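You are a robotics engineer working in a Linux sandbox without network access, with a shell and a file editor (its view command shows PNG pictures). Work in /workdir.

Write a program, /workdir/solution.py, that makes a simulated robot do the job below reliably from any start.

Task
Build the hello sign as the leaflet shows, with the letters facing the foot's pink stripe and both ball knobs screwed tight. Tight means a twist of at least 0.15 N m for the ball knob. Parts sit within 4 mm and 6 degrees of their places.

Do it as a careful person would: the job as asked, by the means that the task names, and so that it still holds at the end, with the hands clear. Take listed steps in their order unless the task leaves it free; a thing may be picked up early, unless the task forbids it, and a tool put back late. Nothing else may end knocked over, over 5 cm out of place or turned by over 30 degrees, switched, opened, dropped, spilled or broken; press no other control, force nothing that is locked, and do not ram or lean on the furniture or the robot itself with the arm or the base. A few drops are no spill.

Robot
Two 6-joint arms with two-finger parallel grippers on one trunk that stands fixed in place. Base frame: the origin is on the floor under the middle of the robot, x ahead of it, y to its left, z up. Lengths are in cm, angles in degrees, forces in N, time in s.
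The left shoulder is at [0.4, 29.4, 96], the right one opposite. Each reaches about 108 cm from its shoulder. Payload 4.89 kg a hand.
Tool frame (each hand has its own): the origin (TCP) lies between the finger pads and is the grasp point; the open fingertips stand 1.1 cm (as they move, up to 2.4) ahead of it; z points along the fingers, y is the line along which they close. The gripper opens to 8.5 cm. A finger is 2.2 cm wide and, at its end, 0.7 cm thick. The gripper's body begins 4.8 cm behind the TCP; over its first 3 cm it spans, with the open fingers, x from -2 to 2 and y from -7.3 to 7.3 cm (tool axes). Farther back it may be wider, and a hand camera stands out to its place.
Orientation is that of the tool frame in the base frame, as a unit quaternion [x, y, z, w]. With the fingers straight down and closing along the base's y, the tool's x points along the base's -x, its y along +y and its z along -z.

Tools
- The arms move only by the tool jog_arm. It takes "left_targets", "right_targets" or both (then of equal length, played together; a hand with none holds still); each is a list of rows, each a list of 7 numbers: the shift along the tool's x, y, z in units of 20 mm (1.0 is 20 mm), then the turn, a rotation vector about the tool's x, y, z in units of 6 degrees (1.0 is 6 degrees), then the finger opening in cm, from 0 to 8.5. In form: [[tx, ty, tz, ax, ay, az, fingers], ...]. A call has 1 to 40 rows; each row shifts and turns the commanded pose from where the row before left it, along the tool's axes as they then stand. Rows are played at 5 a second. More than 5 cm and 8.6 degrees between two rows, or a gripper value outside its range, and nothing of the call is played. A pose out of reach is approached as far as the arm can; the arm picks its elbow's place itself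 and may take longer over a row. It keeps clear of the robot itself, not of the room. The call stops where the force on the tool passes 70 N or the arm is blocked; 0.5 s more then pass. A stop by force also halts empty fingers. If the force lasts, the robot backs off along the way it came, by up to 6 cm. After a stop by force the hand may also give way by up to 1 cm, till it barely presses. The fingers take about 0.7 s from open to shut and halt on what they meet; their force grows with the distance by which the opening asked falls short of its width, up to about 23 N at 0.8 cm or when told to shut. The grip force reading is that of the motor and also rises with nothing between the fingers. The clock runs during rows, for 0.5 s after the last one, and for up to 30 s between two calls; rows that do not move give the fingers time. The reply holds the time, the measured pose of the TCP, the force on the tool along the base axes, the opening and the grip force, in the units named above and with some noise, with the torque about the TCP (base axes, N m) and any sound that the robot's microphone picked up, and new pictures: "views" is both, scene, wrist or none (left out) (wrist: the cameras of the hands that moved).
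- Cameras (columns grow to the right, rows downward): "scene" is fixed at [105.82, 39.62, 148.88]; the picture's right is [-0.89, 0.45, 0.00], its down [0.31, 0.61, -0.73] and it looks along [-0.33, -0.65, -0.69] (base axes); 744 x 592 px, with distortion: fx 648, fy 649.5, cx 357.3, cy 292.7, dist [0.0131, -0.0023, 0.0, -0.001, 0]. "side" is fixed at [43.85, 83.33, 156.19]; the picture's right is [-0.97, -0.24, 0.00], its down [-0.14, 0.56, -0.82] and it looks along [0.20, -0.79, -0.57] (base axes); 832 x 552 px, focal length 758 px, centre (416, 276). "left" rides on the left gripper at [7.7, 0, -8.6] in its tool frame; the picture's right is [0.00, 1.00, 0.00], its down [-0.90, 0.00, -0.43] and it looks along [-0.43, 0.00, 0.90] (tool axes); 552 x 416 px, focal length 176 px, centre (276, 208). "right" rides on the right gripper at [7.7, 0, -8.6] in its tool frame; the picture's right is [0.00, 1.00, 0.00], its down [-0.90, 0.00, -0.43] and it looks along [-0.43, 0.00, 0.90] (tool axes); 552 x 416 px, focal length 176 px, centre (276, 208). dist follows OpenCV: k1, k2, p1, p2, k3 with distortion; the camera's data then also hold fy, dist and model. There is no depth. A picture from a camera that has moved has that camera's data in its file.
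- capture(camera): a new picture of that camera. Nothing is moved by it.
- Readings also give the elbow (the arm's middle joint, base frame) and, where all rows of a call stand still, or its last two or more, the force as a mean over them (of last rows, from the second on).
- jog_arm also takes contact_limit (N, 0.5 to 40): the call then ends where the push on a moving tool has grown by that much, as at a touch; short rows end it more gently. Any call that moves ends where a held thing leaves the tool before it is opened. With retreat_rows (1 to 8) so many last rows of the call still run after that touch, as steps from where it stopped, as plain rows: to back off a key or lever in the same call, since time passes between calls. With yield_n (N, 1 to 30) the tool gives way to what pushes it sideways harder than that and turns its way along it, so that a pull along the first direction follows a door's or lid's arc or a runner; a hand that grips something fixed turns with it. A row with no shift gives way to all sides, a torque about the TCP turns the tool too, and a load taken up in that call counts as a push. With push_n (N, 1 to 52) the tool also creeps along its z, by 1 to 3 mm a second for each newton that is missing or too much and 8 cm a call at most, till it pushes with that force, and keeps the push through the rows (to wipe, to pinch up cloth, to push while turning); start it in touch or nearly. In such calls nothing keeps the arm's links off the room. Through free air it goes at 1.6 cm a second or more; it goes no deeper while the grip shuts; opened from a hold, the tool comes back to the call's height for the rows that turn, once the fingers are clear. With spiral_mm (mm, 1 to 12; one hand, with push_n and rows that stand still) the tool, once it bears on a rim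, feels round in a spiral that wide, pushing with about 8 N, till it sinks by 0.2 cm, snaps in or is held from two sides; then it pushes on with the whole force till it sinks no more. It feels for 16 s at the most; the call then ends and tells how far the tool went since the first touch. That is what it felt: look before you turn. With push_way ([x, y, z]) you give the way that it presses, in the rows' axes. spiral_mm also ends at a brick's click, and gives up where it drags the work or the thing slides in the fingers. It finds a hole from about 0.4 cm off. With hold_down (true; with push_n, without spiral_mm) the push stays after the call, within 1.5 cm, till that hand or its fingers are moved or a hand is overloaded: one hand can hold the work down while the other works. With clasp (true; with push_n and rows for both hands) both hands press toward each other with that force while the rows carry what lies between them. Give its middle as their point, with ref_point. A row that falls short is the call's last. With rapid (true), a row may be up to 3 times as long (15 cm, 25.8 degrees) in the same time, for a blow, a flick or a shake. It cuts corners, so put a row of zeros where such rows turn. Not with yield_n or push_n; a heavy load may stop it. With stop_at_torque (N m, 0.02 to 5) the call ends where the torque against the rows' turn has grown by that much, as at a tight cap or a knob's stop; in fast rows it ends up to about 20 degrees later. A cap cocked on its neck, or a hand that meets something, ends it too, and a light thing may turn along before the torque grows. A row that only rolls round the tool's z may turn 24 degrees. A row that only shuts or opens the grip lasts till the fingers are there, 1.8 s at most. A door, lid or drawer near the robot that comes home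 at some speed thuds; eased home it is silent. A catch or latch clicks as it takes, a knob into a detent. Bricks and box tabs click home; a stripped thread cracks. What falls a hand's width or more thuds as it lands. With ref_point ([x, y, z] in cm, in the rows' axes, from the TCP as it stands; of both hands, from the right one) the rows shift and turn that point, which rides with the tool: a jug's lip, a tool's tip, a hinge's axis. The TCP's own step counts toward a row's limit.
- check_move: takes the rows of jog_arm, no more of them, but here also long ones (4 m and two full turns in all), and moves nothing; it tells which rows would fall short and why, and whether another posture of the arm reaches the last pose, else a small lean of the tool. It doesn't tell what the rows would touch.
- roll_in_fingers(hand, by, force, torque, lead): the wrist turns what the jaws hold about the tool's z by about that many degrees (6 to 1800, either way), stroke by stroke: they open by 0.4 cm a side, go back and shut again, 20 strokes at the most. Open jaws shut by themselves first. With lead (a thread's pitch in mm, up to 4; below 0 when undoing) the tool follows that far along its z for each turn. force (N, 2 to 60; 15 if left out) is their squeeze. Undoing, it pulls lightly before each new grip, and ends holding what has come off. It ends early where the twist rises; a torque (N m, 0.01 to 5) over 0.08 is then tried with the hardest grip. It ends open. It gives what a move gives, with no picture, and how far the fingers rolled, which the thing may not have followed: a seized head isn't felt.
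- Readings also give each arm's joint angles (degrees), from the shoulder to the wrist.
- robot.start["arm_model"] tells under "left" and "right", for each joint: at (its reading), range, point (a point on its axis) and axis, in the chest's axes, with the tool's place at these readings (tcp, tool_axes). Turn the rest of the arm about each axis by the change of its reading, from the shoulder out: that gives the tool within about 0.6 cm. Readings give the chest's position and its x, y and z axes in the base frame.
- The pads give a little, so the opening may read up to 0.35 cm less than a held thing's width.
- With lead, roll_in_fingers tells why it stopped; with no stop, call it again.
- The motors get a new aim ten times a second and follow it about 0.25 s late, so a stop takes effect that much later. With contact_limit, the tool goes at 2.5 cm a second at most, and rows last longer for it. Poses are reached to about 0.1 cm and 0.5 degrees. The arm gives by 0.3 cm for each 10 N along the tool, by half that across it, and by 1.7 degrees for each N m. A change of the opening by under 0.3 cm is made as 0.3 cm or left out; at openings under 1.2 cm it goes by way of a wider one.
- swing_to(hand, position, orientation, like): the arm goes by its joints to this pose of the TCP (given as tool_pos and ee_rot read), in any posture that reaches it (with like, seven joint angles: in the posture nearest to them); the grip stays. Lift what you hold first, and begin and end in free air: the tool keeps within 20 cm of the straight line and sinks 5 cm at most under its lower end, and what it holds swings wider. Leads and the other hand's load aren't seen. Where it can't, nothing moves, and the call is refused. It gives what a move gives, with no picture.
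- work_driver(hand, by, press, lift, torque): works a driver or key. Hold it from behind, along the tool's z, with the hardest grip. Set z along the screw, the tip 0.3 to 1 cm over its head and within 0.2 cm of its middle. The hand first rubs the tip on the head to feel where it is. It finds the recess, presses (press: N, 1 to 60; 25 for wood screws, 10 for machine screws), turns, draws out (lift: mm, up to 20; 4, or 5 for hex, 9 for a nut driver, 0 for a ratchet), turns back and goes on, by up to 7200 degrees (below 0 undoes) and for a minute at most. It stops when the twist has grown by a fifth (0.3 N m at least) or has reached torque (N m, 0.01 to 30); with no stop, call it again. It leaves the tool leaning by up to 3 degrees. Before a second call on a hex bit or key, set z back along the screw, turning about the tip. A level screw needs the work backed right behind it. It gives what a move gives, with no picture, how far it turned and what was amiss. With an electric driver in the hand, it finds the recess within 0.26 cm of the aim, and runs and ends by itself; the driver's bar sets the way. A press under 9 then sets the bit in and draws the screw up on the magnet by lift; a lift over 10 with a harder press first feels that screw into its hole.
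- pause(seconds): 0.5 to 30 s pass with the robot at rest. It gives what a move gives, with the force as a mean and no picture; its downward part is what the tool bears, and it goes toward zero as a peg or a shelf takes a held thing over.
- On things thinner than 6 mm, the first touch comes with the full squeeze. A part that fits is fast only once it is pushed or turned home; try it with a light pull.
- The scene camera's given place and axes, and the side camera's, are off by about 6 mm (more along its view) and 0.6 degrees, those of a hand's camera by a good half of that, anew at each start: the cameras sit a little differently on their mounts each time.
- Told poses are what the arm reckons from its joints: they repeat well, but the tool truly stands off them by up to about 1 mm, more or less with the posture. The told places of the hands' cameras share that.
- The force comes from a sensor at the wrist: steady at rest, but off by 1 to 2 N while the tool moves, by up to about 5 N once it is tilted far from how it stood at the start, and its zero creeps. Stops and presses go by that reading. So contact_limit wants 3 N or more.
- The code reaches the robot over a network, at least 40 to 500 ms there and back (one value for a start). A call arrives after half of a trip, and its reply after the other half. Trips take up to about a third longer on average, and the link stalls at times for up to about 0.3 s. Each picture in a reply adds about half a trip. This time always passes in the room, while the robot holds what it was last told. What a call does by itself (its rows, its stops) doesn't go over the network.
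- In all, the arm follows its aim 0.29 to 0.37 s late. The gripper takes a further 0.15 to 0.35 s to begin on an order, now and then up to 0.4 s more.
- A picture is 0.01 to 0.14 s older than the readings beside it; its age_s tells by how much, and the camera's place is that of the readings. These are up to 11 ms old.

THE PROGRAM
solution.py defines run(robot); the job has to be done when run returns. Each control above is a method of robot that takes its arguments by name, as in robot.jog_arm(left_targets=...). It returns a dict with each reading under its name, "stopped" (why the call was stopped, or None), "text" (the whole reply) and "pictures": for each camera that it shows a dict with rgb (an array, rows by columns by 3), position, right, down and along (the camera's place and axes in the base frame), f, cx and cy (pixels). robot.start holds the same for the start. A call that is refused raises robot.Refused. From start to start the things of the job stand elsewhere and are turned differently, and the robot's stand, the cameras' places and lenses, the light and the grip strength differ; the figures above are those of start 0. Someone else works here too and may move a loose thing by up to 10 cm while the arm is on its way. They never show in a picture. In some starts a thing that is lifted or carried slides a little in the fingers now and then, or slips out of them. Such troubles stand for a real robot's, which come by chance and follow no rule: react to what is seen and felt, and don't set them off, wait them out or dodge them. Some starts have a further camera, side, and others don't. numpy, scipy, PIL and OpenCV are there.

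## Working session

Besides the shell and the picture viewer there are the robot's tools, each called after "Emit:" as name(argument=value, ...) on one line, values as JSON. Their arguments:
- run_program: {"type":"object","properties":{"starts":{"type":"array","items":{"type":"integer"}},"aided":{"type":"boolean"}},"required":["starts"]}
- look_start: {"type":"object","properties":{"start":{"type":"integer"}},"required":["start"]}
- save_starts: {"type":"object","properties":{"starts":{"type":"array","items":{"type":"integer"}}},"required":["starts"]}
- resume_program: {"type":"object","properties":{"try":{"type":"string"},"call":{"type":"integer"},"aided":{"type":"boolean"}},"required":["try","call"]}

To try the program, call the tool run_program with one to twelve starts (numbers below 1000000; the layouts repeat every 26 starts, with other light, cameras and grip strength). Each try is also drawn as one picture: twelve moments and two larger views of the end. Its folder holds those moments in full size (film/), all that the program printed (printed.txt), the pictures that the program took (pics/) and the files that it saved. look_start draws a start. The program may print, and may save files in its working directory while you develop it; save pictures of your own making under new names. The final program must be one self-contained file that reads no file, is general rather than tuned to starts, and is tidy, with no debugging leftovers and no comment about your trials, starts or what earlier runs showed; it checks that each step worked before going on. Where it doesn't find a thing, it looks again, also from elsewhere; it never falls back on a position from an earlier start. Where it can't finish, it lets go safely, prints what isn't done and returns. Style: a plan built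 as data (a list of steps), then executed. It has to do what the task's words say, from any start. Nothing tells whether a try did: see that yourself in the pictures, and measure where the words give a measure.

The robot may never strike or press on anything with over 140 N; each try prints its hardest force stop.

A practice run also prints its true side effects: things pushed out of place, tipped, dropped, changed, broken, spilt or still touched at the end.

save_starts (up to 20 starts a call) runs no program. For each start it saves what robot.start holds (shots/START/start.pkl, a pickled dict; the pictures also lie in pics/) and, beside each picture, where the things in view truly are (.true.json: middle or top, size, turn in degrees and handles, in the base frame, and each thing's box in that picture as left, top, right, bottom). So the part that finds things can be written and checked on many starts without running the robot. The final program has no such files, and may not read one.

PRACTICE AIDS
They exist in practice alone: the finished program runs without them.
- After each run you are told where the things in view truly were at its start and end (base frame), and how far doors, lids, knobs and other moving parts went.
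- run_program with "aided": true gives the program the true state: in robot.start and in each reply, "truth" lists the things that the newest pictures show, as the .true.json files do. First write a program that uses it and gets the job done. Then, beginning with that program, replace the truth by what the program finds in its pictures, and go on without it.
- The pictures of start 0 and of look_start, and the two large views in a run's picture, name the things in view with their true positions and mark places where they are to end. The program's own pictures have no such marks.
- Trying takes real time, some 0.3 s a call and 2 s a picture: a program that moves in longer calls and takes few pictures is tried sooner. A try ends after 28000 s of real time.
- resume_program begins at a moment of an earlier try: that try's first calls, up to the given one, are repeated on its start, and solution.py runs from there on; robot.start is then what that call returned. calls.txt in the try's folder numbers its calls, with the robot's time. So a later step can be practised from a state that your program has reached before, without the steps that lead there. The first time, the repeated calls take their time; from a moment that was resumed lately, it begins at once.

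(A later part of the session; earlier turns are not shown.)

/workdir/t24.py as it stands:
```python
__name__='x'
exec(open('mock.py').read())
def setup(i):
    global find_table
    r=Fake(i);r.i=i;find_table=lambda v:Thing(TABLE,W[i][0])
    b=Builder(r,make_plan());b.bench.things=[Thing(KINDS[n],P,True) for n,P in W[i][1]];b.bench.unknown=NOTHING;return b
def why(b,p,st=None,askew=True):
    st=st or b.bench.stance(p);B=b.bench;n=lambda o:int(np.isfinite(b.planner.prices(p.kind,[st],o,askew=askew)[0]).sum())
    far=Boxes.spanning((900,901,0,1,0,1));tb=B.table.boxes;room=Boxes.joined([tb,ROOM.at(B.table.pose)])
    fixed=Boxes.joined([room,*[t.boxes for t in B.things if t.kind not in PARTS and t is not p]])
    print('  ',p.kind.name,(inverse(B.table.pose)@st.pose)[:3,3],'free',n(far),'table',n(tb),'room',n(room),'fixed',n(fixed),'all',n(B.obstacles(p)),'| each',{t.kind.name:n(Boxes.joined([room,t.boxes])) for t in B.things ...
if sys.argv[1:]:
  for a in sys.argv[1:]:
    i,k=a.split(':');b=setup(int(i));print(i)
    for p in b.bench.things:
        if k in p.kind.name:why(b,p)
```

```bash
cd /workdir; cat dev/d_plan.py; cat lib.py; cat t35.py
```

```text
# ---------------------------------------------------------------- planning

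PLAY = 1.2          # the fingers open this much wider than what they take
RUN_IN = 4.5        # length of the straight way in to a grasp and out of it
ROOMY = 1.5         # clearance that is kept in free travel
REGRASP = 6.0       # cost of setting a part down and taking it anew


@dataclass
class Stance:
    """A pose in which a part stands by itself, and how far it has to rise from there to be well free.

    `host` is the thing that it is plugged into, if any, and `slant` how far the hand may lean there.
    """
    pose: np.ndarray
    rise: float = 1.0
    cost: float = 0.0
    host: object = None
    slant: float = 80.0


class Planner:
    def __init__(self, linkage):
        self.linkage = linkage
        self.random = np.random.default_rng(1)

    def slack(self, joints, gap, obstacles, load=None, enough=ROOMY):
        """How much room each posture leaves round the arm, the hand and what it holds, up to `enough`."""
        if len(joints) > 2000:
            return np.concatenate([self.slack(some, gap, obstacles, load, enough) for some in np.array_split(joints, 8)])
        links = self.linkage.links(joints)
        tools, balls = links[-1], self.linkage.balls(links)
        hand = hand_shape(round(float(gap), 1)).grown(HAND_MARGINS)
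        boxes = hand if load is None else Boxes.joined([hand, load])
        room = clearance(tools[:, None] @ boxes.frames, boxes.halves, obstacles, enough)
        room = np.minimum(room, (obstacles.distances(balls).min(-1) - ARM_RADII).min(-1) - 0.5)
        own = boxes.distances(carry(inverse(tools), balls[:, FOREARM_BALLS])).min(-1)
        return np.minimum(room, (own - ARM_RADII[FOREARM_BALLS]).min(-1) - 0.5)

    def strain(self, joints):
        """How awkward postures are: stretched out, or near a wrist's limit."""
        return (np.maximum(30 - joints[..., 2], 0) / 15 + np.maximum(np.abs(joints[..., 4] - 90) - 45, 0) / 25
                + np.maximum(np.abs(joints[..., 5]) - 150, 0) / 20)

    def rate(self, tools, widths, openings, rise, obstacles):
        """The cost of having the hand at each pose: it comes in open, shuts and rises. Infinite where it cannot."""
        stops = np.array([tools, tools @ shift(z=-RUN_IN / 2), tools @ shift(z=-RUN_IN), shift(z=rise) @ tools])
        joints, reached = self.linkage.solve(stops)
        fine = reached.all(0) & (np.abs(joints - joints[0]).max((0, 2)) < 70)
        room = np.where(fine, ROOMY, -1.0)
        for stop, gaps in ((0, openings), (2, openings), (1, openings), (0, widths), (3, widths)):
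            for gap in np.unique(gaps[room > 0]):
                some = np.flatnonzero((gaps == gap) & (room > 0))
                room[some] = np.minimum(room[some], self.slack(joints[stop, some], gap, obstacles, enough=1.0))
        slant = np.degrees(np.arccos(np.clip(-tools[:, 2, 2], -1, 1)))
        cost = self.strain(joints[0]) + (slant / 55) ** 2 + 1.5 * (1 - room) ** 2
        return np.where(room > 0, cost, np.inf)

    def path(self, start, goal, gap, obstacles, load=None, allowed=None):
        """Postures that lead from one to another clear of everything, or None. `allowed` vets the tool's poses."""
        ends = np.array([start, goal])
        for roomy, growth, rounds in ((3.0, 0.12, 16), (1.6, 0.05, 30), (0.8, 0.01, 80)):
            spare = np.minimum(self.slack(ends, gap, obstacles, load, roomy), roomy) - 0.1

            def free(joints):
                away = np.linalg.norm((joints[:, None] - ends) * JOINT_SWEEP, axis=-1)
                needed = np.minimum((spare + growth * away).min(1), roomy - 0.1)
                fine = self.slack(joints, gap, obstacles, load, roomy) >= needed
                return fine if allowed is None else fine & allowed(self.linkage.tool(joints))

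            way = self.connect(ends, free, rounds)
            if way is not None:
                return self.shortened(way, free)
        return None

    @staticmethod
    def advance(starts, goals, free, stride=1.0):
        """The share of each straight way that is free."""
        counts = (np.linalg.norm((goals - starts) * JOINT_SWEEP, axis=-1) / stride).astype(int) + 1
        done, going = np.zeros(len(starts), int), np.arange(len(starts))
        while len(going):
            steps = np.minimum(done[going, None] + np.arange(1, max(64 // len(going), 6) + 1), counts[going, None])
            joints = starts[going, None] + (steps / counts[going, None])[..., None] * (goals - starts)[going, None]
            fine = np.logical_and.accumulate(free(joints.reshape(-1, 6)).reshape(steps.shape), 1)
            done[going] = np.maximum(done[going], (steps * fine).max(1))
            going = going[fine[:, -1] & (done[going] < counts[going])]
        return done / counts

    def connect(self, ends, free, rounds):
        """Grows a tree of free ways from each end till the two meet."""
        nodes, parents, sides = ends, np.array([-1, -1]), np.array([0, 1])

        def grow(side, targets):
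            nonlocal nodes, parents, sides
            own = np.flatnonzero(sides == side)
            near = own[np.linalg.norm((nodes[own] - targets[:, None]) * JOINT_SWEEP, axis=-1).argmin(1)]
            share = self.advance(nodes[near], targets, free)
            kept = np.flatnonzero(share > 0)
            reached = nodes[near] + share[:, None] * (targets - nodes[near])
            nodes, parents = np.vstack([nodes, reached[kept]]), np.r_[parents, near[kept]]
            sides = np.r_[sides, np.full(len(kept), side)]
            return len(nodes) - len(kept) + np.arange(len(kept)), kept, share[kept]

        def lineage(node):
            return [] if node < 0 else [nodes[node], *lineage(parents[node])]

        fresh = np.array([1])
        for number in range(rounds):
            side = number % 2
            if len(fresh):
                added, kept, share = grow(side, nodes[fresh])
                if (share == 1).any():
                    ways = [np.array(lineage(a)[:0:-1] + lineage(b))
                            for a, b in zip(added[share == 1], fresh[kept[share == 1]])]
                    way = min(ways, key=lambda w: np.linalg.norm(np.diff(w, axis=0) * JOINT_SWEEP, axis=-1).sum())
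                    return way[::-1] if side else way
            fresh = grow(side, self.detours(nodes[sides == side], nodes[sides != side]))[0]
        return None

    def detours(self, near, far, count=20):
        """Random postures round and above some others, some of them part of the way to further ones."""
        near, far = self.random.choice(near, count), self.random.choice(far, count)
        tools = self.linkage.tool(near + np.clip(self.random.uniform(-1, 0.7, (count, 1)), 0, 1) * (far - near))
        spread = self.random.uniform(3, 16, (count, 1))
        step = spread * (self.random.uniform(0, 1, (count, 1)) * Z + self.random.normal(0, 0.4, (count, 3))
                         - self.random.uniform(0, 0.5, (count, 1)) * tools[:, :3, 2])
        sway = Rotation.from_rotvec(spread / 70 * self.random.normal(0, 1, (count, 3))).as_matrix()
        joints, reached = self.linkage.solve(pose(step) @ tools @ pose(axes=sway))
        return np.vstack([joints[reached], far[:1]])

    def shortened(self, way, free):
        """Cuts the corners of a way where that is free."""
        for _ in range(2 if len(way) > 2 else 0):
            dense = np.vstack([np.linspace(a, b, 3, endpoint=False) for a, b in zip(way, way[1:])] + [way[-1:]])[::-1]
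            kept = [0]
            while kept[-1] < len(dense) - 1:
                later = dense[kept[-1] + 1:]
                share = self.advance(np.broadcast_to(dense[kept[-1]], later.shape), later, free)
                kept.append(kept[-1] + 1 + np.flatnonzero(share == 1).max(initial=0))
            way = dense[kept]
        return way

    def prices(self, kind, stances, obstacles, wanted=True, askew=False, grasps=None):
        """For each stance and grasp: the least cost, the part's pose with it, and how much wider the fingers open."""
        grasps = grasps or kind.grasps
        poses = np.array([stance.pose for stance in stances])[:, None, None] @ kind.alike[:, None]
        wider = np.zeros((len(kind.alike), len(grasps.widths)))
        if askew:
            poses, wider = yielding(kind, poses[0], obstacles)
        tools = poses @ grasps.tools
        worth = wanted & (-tools[..., 2, 2] > np.cos(np.radians(stances[0].slant))) & (grasps.widths + wider <= 8)
        stance, like, grasp = np.nonzero(worth)
        rises, costs = np.array([(s.rise, s.cost) for s in stances])[stance].T
        widths, extra = grasps.widths[grasp], wider[like, grasp]
        table = np.full(worth.shape, np.inf)
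        table[worth] = (self.rate(tools[worth], widths, np.minimum(widths + PLAY + extra, WIDEST), rises, obstacles)
                        + costs + 4 * np.sqrt(extra))
        best = table.argmin(1)
        chosen = np.take_along_axis(tools, best[:, None, :, None, None], 1)[:, 0]
        return table.min(1), chosen @ inverse(grasps.tools), np.take_along_axis(wider, best, 0)

    def moves(self, kind, start, goals, stopovers, now, then=None):
        """Next moves that lead a part to one of its goals among the obstacles of `now`, the best first.

        `stopovers` gives the stances where it may be set down on the way. With `then`, the part only goes to a
        stopover for now, and the last move is to be made among those obstacles.
        """
        placing, place_poses, _ = self.prices(kind, goals, then or now)
        placing = placing + kind.grasps.costs
        finish, moves = placing.min(0), []
        if not np.isfinite(finish).any():
            return []
        if then is None:
            taking, take_poses, _ = self.prices(kind, [start], now, np.isfinite(finish))
            moves = [Move(taking[0, g] + finish[g], g, take_poses[0, g], 0.0, goals[k], place_poses[k, g], True)
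                     for g, k in enumerate(placing.argmin(0)) if np.isfinite(taking[0, g] + finish[g])]
        if kind.rests and min((move.cost for move in moves), default=np.inf) > REGRASP:
            moves += self.moves_by_way_of(kind, start, stopovers(), finish, now, then)
        return sorted(moves, key=lambda move: move.cost)

    def moves_by_way_of(self, kind, start, stances, finish, now, then):
        if not stances:
            return []
        taking, take_poses, wider = (column[0] for column in self.prices(kind, [start], now, askew=True))
        if not np.isfinite(taking).any():
            return []
        carrying = 0.3 * kind.grasps.costs
        wanted = (taking + carrying < (taking + carrying).min() + 8) | np.isfinite(finish)
        setting, set_poses, _ = self.prices(kind, stances, now, wanted)
        last = setting if then is None else self.prices(kind, stances, then, np.isfinite(finish))[0]
        onward = (last + finish).min(1)
        at_once = np.array([then is None or stance.host is None for stance in stances])
        if not np.isfinite(taking + setting + onward[:, None])[at_once].any():
            setting, set_poses, _ = self.prices(kind, stances, now, np.isfinite(taking) | (carrying < 2))
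            for _ in range(2):
                via = (setting + carrying + REGRASP + onward[:, None]).min(0)
                onward = np.minimum(onward, (setting + via).min(1))
        onward[~at_once] = np.inf
        total = taking + carrying + setting + REGRASP + onward[:, None]
        return [Move(total[k, g], g, take_poses[g], wider[g], stances[k], set_poses[k, g], False)
                for k, g in zip(*np.unravel_index(np.argsort(total, axis=None)[:40], total.shape))
                if np.isfinite(total[k, g])]


@dataclass
class Move:
    """Taking a part with one grasp and setting it somewhere."""
    cost: float
    grasp: int
    source: np.ndarray
    wider: float
    stance: Stance
    target: np.ndarray
    last: bool


def yielding(kind, likes, obstacles):
    """The poses that a part takes on when fingers shut on it askew, and how much wider they open for that.

    Both are given for each way and each grasp. A lying post rolls between the fingers, and flat sides turn to the pads.
    """
    widths = kind.grasps.widths
    poses, wider = [np.broadcast_to(like, kind.grasps.tools.shape) for like in likes], [0 * widths] * len(likes)
    for like in likes if kind in (RAIL, *TILES) else ():
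        tools = like @ kind.grasps.tools
        pivots = (tools @ shift(z=fingertip(widths) - 0.6))[:, :3, 3]
        for angle in (-50, -40, -30, -15, 15, 30, 40, 50):
            poses.append(pose(pivots) @ turn(Z, angle) @ pose(-pivots) @ like)
            room = clearance((shift(z=0.3) @ poses[-1])[:, None] @ kind.boxes.frames, kind.boxes.halves, obstacles, 1)
            span = (widths + 2.2 * np.sin(np.radians(abs(angle)))) / np.cos(np.radians(angle))
            wider.append(np.where((room > 0.25) & (np.abs(tools[:, 2, 1]) < 0.1), (span - widths).round(1), WIDEST))
    for angle in (-24, -16, -8, 8, 16, 24) if kind is POST else ():
        rolled = likes[0, 0] @ turn(Z, angle)
        upward = max((side * rolled[:3, axis] for axis in (0, 1) for side in (1, -1)), key=lambda way: way[2])
        poses.append(np.broadcast_to(pose(upward * abs(angle) / 26) @ rolled, poses[0].shape))
        wider.append(0 * widths + round(abs(angle) / 50, 1))
    return np.array(poses)[None], np.array(wider)
import sh,glob,sys,json,pickle,time
for f in ('a_geom','b_arm','c_kit','d_plan','e_arm','f_see','g_bench','h_eyes','i_build'): exec(compile(open(f'/workdir/dev/{f}.py').read(),f,'exec'))
np.set_printoptions(precision=2,suppress=True,linewidth=190)
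def draw(view,things,blinds,f=2,box=None):
    im=sh.up(np.uint8(255*(view.rgb/255)**.7),f).copy()
    for t in things:
        o=Outline(t,view,blinds(t));m=o.matches()
        for p,w,k in zip(o.pixels,o.weights,m):
            if w>.02:cv2.circle(im,tuple(int(x) for x in ((p+.5)*f-.5)*16),8,(0,255,0) if k>.3 else (255,0,0),-1,cv2.LINE_AA,4)
    if box is not None:
        c=(view.project(box[0][None])[0][0]*f).astype(int);r=box[1]*f;im=cv2.copyMakeBorder(im,2000,2000,2000,2000,0)[2000+c[1]-r:2000+c[1]+r,2000+c[0]-r:2000+c[0]+r]
    return im
def start_views(i):
    st=pickle.load(open(f'/workdir/shots/{i}/start.pkl','rb')) if isinstance(i,int) else i
    rb=Boxes.joined([Linkage(h,st).boxes(np.delete(st[h+'_joint angles'],2),8.5) for h in('left','right')])
    return [View(p,Camera((.4,.4,.5,.4,.4,.4) if c in('left','right') else (.6,.6,1,.6,.6,.6)),rb) for c,p in st['pictures'].items() if c!='side']
def data_views(run):
    S=sh.load(run);st=pickle.load(open(f'/workdir/runs/{run}/start.pkl','rb'));tr={}
    for s in S:
        for t in s['r']['truth']:tr[(t['name'],tuple(t['centre']))]=t
    h=S[1]['cam'];o='left' if h=='right' else 'right';L=Linkage(h,st);q=np.delete(st[o+'_joint angles'],2)
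    idle=Linkage(o,st).boxes([q[0],-30,115,85,90,q[5]],8.5);cams={h:Camera((.4,.4,.5,.4,.4,.4)),'scene':Camera((.6,.6,1,.6,.6,.6))};V=[]
    for s in S:
        p=s['pic']
        if s['cam']==h:T=pose(p['position'],np.stack([p['right'],p['down'],p['along']],1))@inverse(CAMERA_IN_TOOL)
        else:T=L.tool(np.delete(st[h+'_joint angles'],2));T[2,3]=106
        V.append(View(p,cams[s['cam']],Boxes.joined([idle,L.boxes(L.solve(T)[0],8.5)])))
    return V,list(cams.values()),list(tr.values()),st
NAMES={'foot':'sign foot','post':'grooved post','rail':'top rail','knob':'ball knob','heart':'heart topper','tulip block':'tulip block','tile holder':'tile holder'}
def true_pose(t):
    n=t['name'];P=pose(t['centre'])@turn(Z,t['yaw']);tilt=t['tilt']
    return {'sign foot':lambda:P@shift(z=-2),'tulip block':lambda:P@shift(z=-1.6),'tile holder':lambda:P@shift(z=-1.15)@turn(Z,90),
      'grooved post':lambda:P@turn(X,90 if tilt>45 else 0)@shift(z=-12.35),'letter tile':lambda:P@turn(X,-90 if tilt>45 else 0)@shift(y=.1),'top rail':lambda:P,
      'heart topper':lambda:P@shift(z=-2.25),'wooden tulip':lambda:P@shift(z=-t['size'][2]/2),'ball knob':lambda:P@turn(Y,-tilt)@shift(z=.27)}[n]()
def error(th,tr):
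    k=th.kind;n=NAMES.get(k.name,'letter tile' if 'letter' in k.name else 'wooden tulip')
    c=[Thing(k,true_pose(t)) for t in tr if t['name']==n]
    if not c:return None
    b=min(c,key=lambda o:np.linalg.norm(o.middle-th.middle))
    return th.middle-b.middle,min(apart(th.pose@a,b.pose)[1] for a in k.alike)
KINDS={k.name:k for k in (*PARTS,FOOT,BLOCK,HOLDER,LEAFLET)}
def caps(run):
    run=glob.glob(f'/workdir/runs/{run:03d}_*')[0] if isinstance(run,int) else run
    f=open(run+'/caps.pkl','rb');out=[]
    while True:
        try:out.append(pickle.load(f))
        except Exception:return out
def view_of(c,cams=None):
    cam=cams[c['cam']] if cams else Camera((.4,.4,.5,.4,.4,.4),c['error'])
    v=View(c['pic'],cam,Boxes(*c['boxes']));v.table_hue=c['hue'];v.n=c['n'];return v
def things_of(c):return [Thing(KINDS[n],P,True,s) for n,P,s in c['things']]
def crop(view,p,r_cm,size=260,gamma=.75):
    px,d,_=view.project(np.array([p],float));r=r_cm*view.focal[0]/d[0];f=size/2/r
    M=np.array([[f,0,size/2-f*px[0,0]],[0,f,size/2-f*px[0,1]]]);im=cv2.warpAffine(np.uint8(255*(view.rgb/255)**gamma),M,(size,size),flags=cv2.INTER_CUBIC)
    cv2.putText(im,str(getattr(view,'n','')),(2,12),0,.45,(0,255,0),1);return im,M
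def crop_fit(view,thing,blinds,r_cm,p=None,size=260):
    im,M=crop(view,thing.middle if p is None else p,r_cm,size);o=Outline(thing,view,blinds)
    for q,w,k in zip(o.pixels@M[:,:2].T+M[:,2],o.weights,o.matches()):
        if w>.02:cv2.circle(im,tuple(int(x) for x in q),1,(0,255,0) if k>.3 else (255,0,0),-1)
    return im
def sets(which=None):
    for n,(D,T,things) in pickle.load(open('/workdir/v/sets.pkl','rb')).items():
        if which and n not in which:continue
        V=[];cams={}
        for d in D:
            v=View.__new__(View);vars(v).update(d['d']);v.rgb=v.rgb.astype(np.float32);v.robot_boxes=Boxes(*d['rb'])
            v.camera=cams.setdefault(d['scene'],camera_for('scene' if d['scene'] else 'x'));v.camera.error=d['err'];V.append(v)
        b=Bench(Thing(TABLE,T));b.things=[Thing(KINDS[k],P) for k,P in things if k!='leaflet' or 1];b.unknown=NOTHING
        yield n,V,b
exec(open('lib.py').read())
import types
for n,V,b in sets([int(a) for a in sys.argv[1:]]):
    truth=b.things;V=V[:12];t0=time.time()
    e=Eyes.__new__(Eyes);e.bench=b;e.cameras={k:v.camera for v in V for k in [v.focal[0]>300]};good={k:c.error for k,c in e.cameras.items()}
    for c in e.cameras.values():c.error=np.zeros(6)
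    k=[0];info={}
    def look(*a):
        e.views=list(V);k[0]+=1
        if k[0]>9:raise Trouble('missing')
    e.look=look;e.capture=lambda *a:None
    _find=globals().setdefault('_f0',find)
    def find(kind,views,*a):
        t,l=_f0(kind,views,*a)
        if t:info[t.pose.tobytes()]=l;t.l=l
        info['last']=(l,likeness(t,views,a[1])[1] if t else 0);return t,l
    def search(thing):
        if not e.spot(thing):print(n,'NONE',thing.kind.name);thing.pose=shift(z=-100)
        thing.info=info['last']
    e.search=search;e.survey();out=[]
    for t in b.things[1:]:
        o=min([x for x in truth if x.kind is t.kind],key=lambda x:np.linalg.norm(x.middle-t.middle));d=t.middle-o.middle
        a=min(apart(t.pose@l,o.pose)[1] for l in t.kind.alike);bad=np.abs(d).max()>.35 or a>8
        out.append(f"{t.kind.name.replace('letter ','')[:6]}:{t.info[0]:.0f}/{t.info[1]:.2f}"+(f" **{d} {a:.0f}**" if bad else ''))
    print(n,'%.0fs'%(time.time()-t0),' '.join(out),flush=True)
```

```bash
cd /workdir; cat t44.py | head -40; cat ed.py; cat t45.py; cat mock.py
```

```text
exec(open('lib.py').read())
def stats(t,v,bl):
    o=Outline(t,v,bl)
    if o.weights.sum()<15:return None
    d=np.clip(o.halves,1,np.maximum(2,.25*np.linalg.norm(o.gains,axis=1)));rgb,ev=o.profiles(d[:,None]*(-1,1));a=np.clip(ev[:,0]-ev[:,1],-1,1)
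    H=HUE_TABLE[np.minimum(o.colours,len(HUES)-1)];dr=np.stack([np.cos(np.radians(H[:,0])),np.sin(np.radians(H[:,0]))],1);h=hue(rgb)
    lin=np.clip(((h[:,0]-h[:,1])*dr).sum(1)/(1.2*H[:,2]+.05),-1,1);lin=np.where(o.colours<len(HUES),lin,a)
    w=o.weights/(o.weights.sum()+1);return [w@a,w@lin,w@(a+lin)/2]
R={};rng=np.random.default_rng(0)
def add(b,V):
    for v in V:
        for t in b.things:
            if t.kind is LEAFLET:continue
            bl=b.blinds(t);t=Thing(t.kind,t.pose);fit([t],[v],lambda _:bl,(.15,.15,.1,.5,.5,1),(2.5,2));s=stats(t,v,bl)
            w=Thing(t.kind,pose(rng.uniform(3,10)*turn(Z,rng.uniform(0,360))[:3,0])@t.pose);fit([w],[v],lambda _:bl,SLIGHTLY);u=None if overlaps(w,bl) else stats(w,v,bl)
            if s:R.setdefault(t.kind.name,[[],[]])[0].append(s)
            if s and u:R[t.kind.name][1].append(u)
for n,V,b in sets([3,27,30,31,32,34,35]):add(b,V[:12:2])
for r,a,z in (('036_start18',76,137),('036_start4',110,612),('033_start3',40,420)):
    for c in [c for c in caps('/workdir/runs/'+r) if a<c['n']<z and not c['held']][::3]:
        b=Bench(Thing(TABLE,c['table']));b.things=things_of(c);add(b,[view_of(c)])
for k,(g,w) in R.items():
    g,w=np.array(g),np.array(w);print(f'{k:13}{len(g):4}',*[f'| {np.percentile(g[:,i],[2,10,50])} bad {np.percentile(w[:,i],[50,90,98])}' for i in range(3)])
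def sub(f,a,b,c=1):
    f='/workdir/dev/'+f+'.py';s=open(f).read();assert a in s,(f,a);assert c==0 or s.count(a)==1,('many',f,a);open(f,'w').write(s.replace(a,b))
def cut(f,a,b,new):
    f='/workdir/dev/'+f+'.py';s=open(f).read();i=s.index(a);j=s.index(b,i+1) if b else len(s);open(f,'w').write(s[:i]+new+s[j:])
import sys;argv=sys.argv;sys.argv=argv[:1]
exec(open('t24.py').read())
def at(run,n,start):
    global find_table
    c=max([c for c in caps('/workdir/runs/'+run) if c['n']<=n],key=lambda c:c['n']);r=Fake(start);r.start=pickle.load(open(f'/workdir/runs/{run}/start.pkl','rb'));r.r=dict(r.start);r.i=start
    find_table=lambda v:Thing(TABLE,c['table']);b=Builder(r,make_plan());b.bench.things=things_of(c);b.bench.unknown=NOTHING;return b,c
if len(argv)==1:
    b,c=at('036_start18',191,18);p=min(b.bench.of(POST),key=lambda t:t.pose[2,2]);p.pose=pose([76.8,-58.44,75])@turn(Z,81+90)@turn(Y,90)@shift(z=-11.25)
    print(p.pose, [t for t in c['truth'] if 'post' in t['name']])
    why(b,p);step=[s for s in b.steps if s.kind is POST][1];ob=b.bench.obstacles(p)
    for name,st in (('goal',b.goals(step)),('stop',b.stopovers(p))):
        pr=b.planner.prices(POST,st,ob)[0];f=np.isfinite(pr);print(name,len(st),[(s.host is not None) for s in st].count(True),{w:int(f[:,POST.grasps.widths==w].any(0).sum()) for w in (2.,2.4)})
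    pr=b.planner.prices(POST,[b.bench.stance(p)],ob,askew=True)[0][0];print('take',np.flatnonzero(np.isfinite(pr)))
    st=[s for s in b.stopovers(p) if s.host];print([np.flatnonzero(np.isfinite(x)&(POST.grasps.widths==2.4)) for x in b.planner.prices(POST,st,ob)[0]])
    sh.save('a',sh.up(np.zeros((1,1,3),np.uint8),1))
exec(open('lib.py').read())
import types,traceback,os
W=pickle.load(open('v/worlds.pkl','rb'))
KINDS={k.name:k for k in (*PARTS,FOOT,BLOCK,HOLDER,LEAFLET)}
VERB=int(os.environ.get('V',0))
class Refused(Exception):pass
class Fake:
    Refused=Refused
    def __init__(s,i):
        s.start=pickle.load(open(f'/workdir/shots/{i}/start.pkl','rb'));s.r=dict(s.start);s.calls=s.rows=s.pics=0;s.b=None;s.log=[]
        s.L={h:Linkage(h,s.start) for h in('left','right')}
    def jog_arm(s,views=None,**kw):
        h='left' if 'left_targets' in kw else 'right';rows=kw[h+'_targets'];s.calls+=1;s.rows+=len(rows)
        T=pose(s.r[h+'_tool_pos'],Rotation.from_quat(s.r[h+'_ee_rot']).as_matrix());q0=np.delete(s.r[h+'_joint angles'],2)
        assert 1<=len(rows)<=40
        for r in rows:
            assert np.linalg.norm(r[:3])*2<=5 and np.linalg.norm(r[3:6])*6<=8.6,r
            T=twisted(T,np.r_[2*np.array(r[:3]),np.radians(6*np.array(r[3:6]))]);q,ok=s.L[h].solve(T)
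            if np.abs(q-q0).max()>40:print('JUMP',q0,q)
            if not ok and (np.maximum(JOINT_LOW-q,q-JOINT_HIGH).max()>2):print('OUT',q)
            q0=q
        g=rows[-1][6]
        if g==0:g=s.b.mover.width or 0
        s.r['stopped']=None
        s.r=dict(s.r);s.r.update({h+'_tool_pos':T[:3,3],h+'_ee_rot':Rotation.from_matrix(T[:3,:3]).as_quat(),h+'_joint angles':np.insert(q,2,0),h+'_finger_gap':g,'stopped':None})
        return s.r
    def pause(s,**kw):return s.r
    def roll_in_fingers(s,**kw):
        s.r=dict(s.r,stopped='the twist at the wrist rose to the torque asked for');return s.r
def capture(e,name=None):
    e.arm.robot.pics+=1;v=types.SimpleNamespace(frame=e.arm.tool@CAMERA_IN_TOOL if name is None else pose((105,39,148)));e.views.append(v);return v
Eyes.capture=capture
Eyes.refit=lambda *a,**k:True
Eyes.glance=lambda e:[e.capture(),e.capture("scene")]
def spot(e,t):t.sure=True;return True
Eyes.spot=spot
def survey(e):
    for p in SURVEY:e.look(e.bench.place(*p),FAR)
    e.bench.things=[Thing(KINDS[n],P,True) for n,P in W[e.arm.robot.i][1]];e.bench.unknown=NOTHING;e.arm.robot.world=e.bench
Eyes.survey=survey
_pick=Builder.pick_up
def pick(b,part,goals,then=None,keep_off=()):
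    t=time.process_time();m=_pick(b,part,goals,then,keep_off)
    g=part.kind.grasps;sl=lambda P:round(np.degrees(np.arccos(min(1,-(P@g.tools[m.grasp])[2,2]))))
    n=part.kind.name.replace('letter ','').replace(' tulip','')
    b.arm.robot.log.append(n+('' if m.last else '~' if then is None else '^'))
    if VERB:print(f'  {part.kind.name:14} last {m.last} aside {then is not None} cost {m.cost:.1f} w {g.widths[m.grasp]} slants {sl(m.source)} {sl(m.target)} wider {m.wider} to',(inverse(b.bench.table.pose)@m.target)[:3,3],f'{time.process_time()-t:.1f}s')
    return m
Builder.pick_up=pick
_init=Builder.__init__
def init(b,robot,plan):robot.b=b;_init(b,robot,plan)
Builder.do=lambda b,step:getattr(b,step.action)(step)
Builder.give_up=lambda b:traceback.print_exc(0)
Builder.__init__=init
if __name__=='__main__':
  for i in map(int,sys.argv[1:]):
    r=Fake(i);r.i=i;find_table=lambda v:Thing(TABLE,W[i][0]);t=time.process_time();err=''
    try:run(r)
    except BaseException as e:err=repr(e)+(traceback.format_exc() if not isinstance(e,(Trouble,SystemExit)) else '')
    print(i,f'{time.process_time()-t:.0f}s calls {r.calls} rows {r.rows} pics {r.pics}',' '.join(r.log),err,flush=True)
```

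```bash
cd /workdir; time python3 t44.py
```

```text
foot           75 | [0.38 0.56 0.75] bad [0.04 0.18 0.36] | [0.37 0.61 0.77] bad [0.04 0.19 0.35] | [0.36 0.59 0.76] bad [0.04 0.18 0.35]
red tulip      30 | [0.4  0.54 0.67] bad [-0.    0.06  0.21] | [0.6  0.8  0.88] bad [0.   0.14 0.3 ] | [0.55 0.66 0.76] bad [-0.    0.11  0.24]
purple tulip   32 | [0.15 0.6  0.7 ] bad [0.  0.  0.2] | [0.76 0.82 0.93] bad [0.01 0.05 0.23] | [0.46 0.7  0.8 ] bad [0.   0.03 0.22]
yellow tulip   42 | [0.38 0.55 0.73] bad [-0.    0.    0.01] | [0.48 0.74 0.92] bad [-0.    0.03  0.05] | [0.44 0.65 0.81] bad [-0.    0.02  0.03]
heart          19 | [0.47 0.63 0.7 ] bad [0.   0.   0.03] | [0.64 0.74 0.85] bad [-0.    0.01  0.01] | [0.56 0.69 0.77] bad [-0.    0.    0.02]
tulip block    58 | [0.41 0.56 0.76] bad [0.1 0.5 0.6] | [0.5  0.62 0.83] bad [0.13 0.51 0.66] | [0.45 0.6  0.8 ] bad [0.12 0.5  0.63]
tile holder    70 | [0.44 0.53 0.65] bad [0.05 0.25 0.31] | [0.51 0.53 0.7 ] bad [0.05 0.23 0.3 ] | [0.49 0.54 0.68] bad [0.05 0.24 0.3 ]
letter H       50 | [0.48 0.55 0.8 ] bad [0.   0.1  0.31] | [0.67 0.73 0.92] bad [0.   0.14 0.36] | [0.58 0.66 0.86] bad [0.   0.11 0.33]
letter E       42 | [0.58 0.61 0.8 ] bad [0.   0.07 0.09] | [0.59 0.7  0.84] bad [0.01 0.1  0.12] | [0.59 0.65 0.81] bad [0.01 0.08 0.1 ]
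letter L       85 | [0.47 0.6  0.87] bad [0.   0.09 0.25] | [0.49 0.64 0.9 ] bad [-0.    0.12  0.36] | [0.5  0.64 0.89] bad [-0.    0.11  0.31]
letter O       53 | [0.18 0.48 0.68] bad [-0.    0.07  0.17] | [0.3  0.53 0.8 ] bad [0.  0.1 0.2] | [0.22 0.5  0.74] bad [-0.    0.07  0.18]
post          130 | [0.38 0.58 0.78] bad [0.   0.34 0.59] | [0.51 0.69 0.87] bad [0.02 0.42 0.66] | [0.51 0.64 0.83] bad [0.01 0.38 0.61]
rail           47 | [0.42 0.61 0.85] bad [-0.02  0.11  0.53] | [0.49 0.56 0.94] bad [-0.02  0.03  0.56] | [0.49 0.56 0.89] bad [-0.02  0.04  0.54]
knob           85 | [0.55 0.65 0.78] bad [0. 0. 0.] | [0.73 0.8  0.91] bad [-0.01  0.02  0.06] | [0.66 0.72 0.85] bad [-0.01  0.01  0.03]
real	0m15.488s
user	0m15.159s
sys	0m0.316s
```

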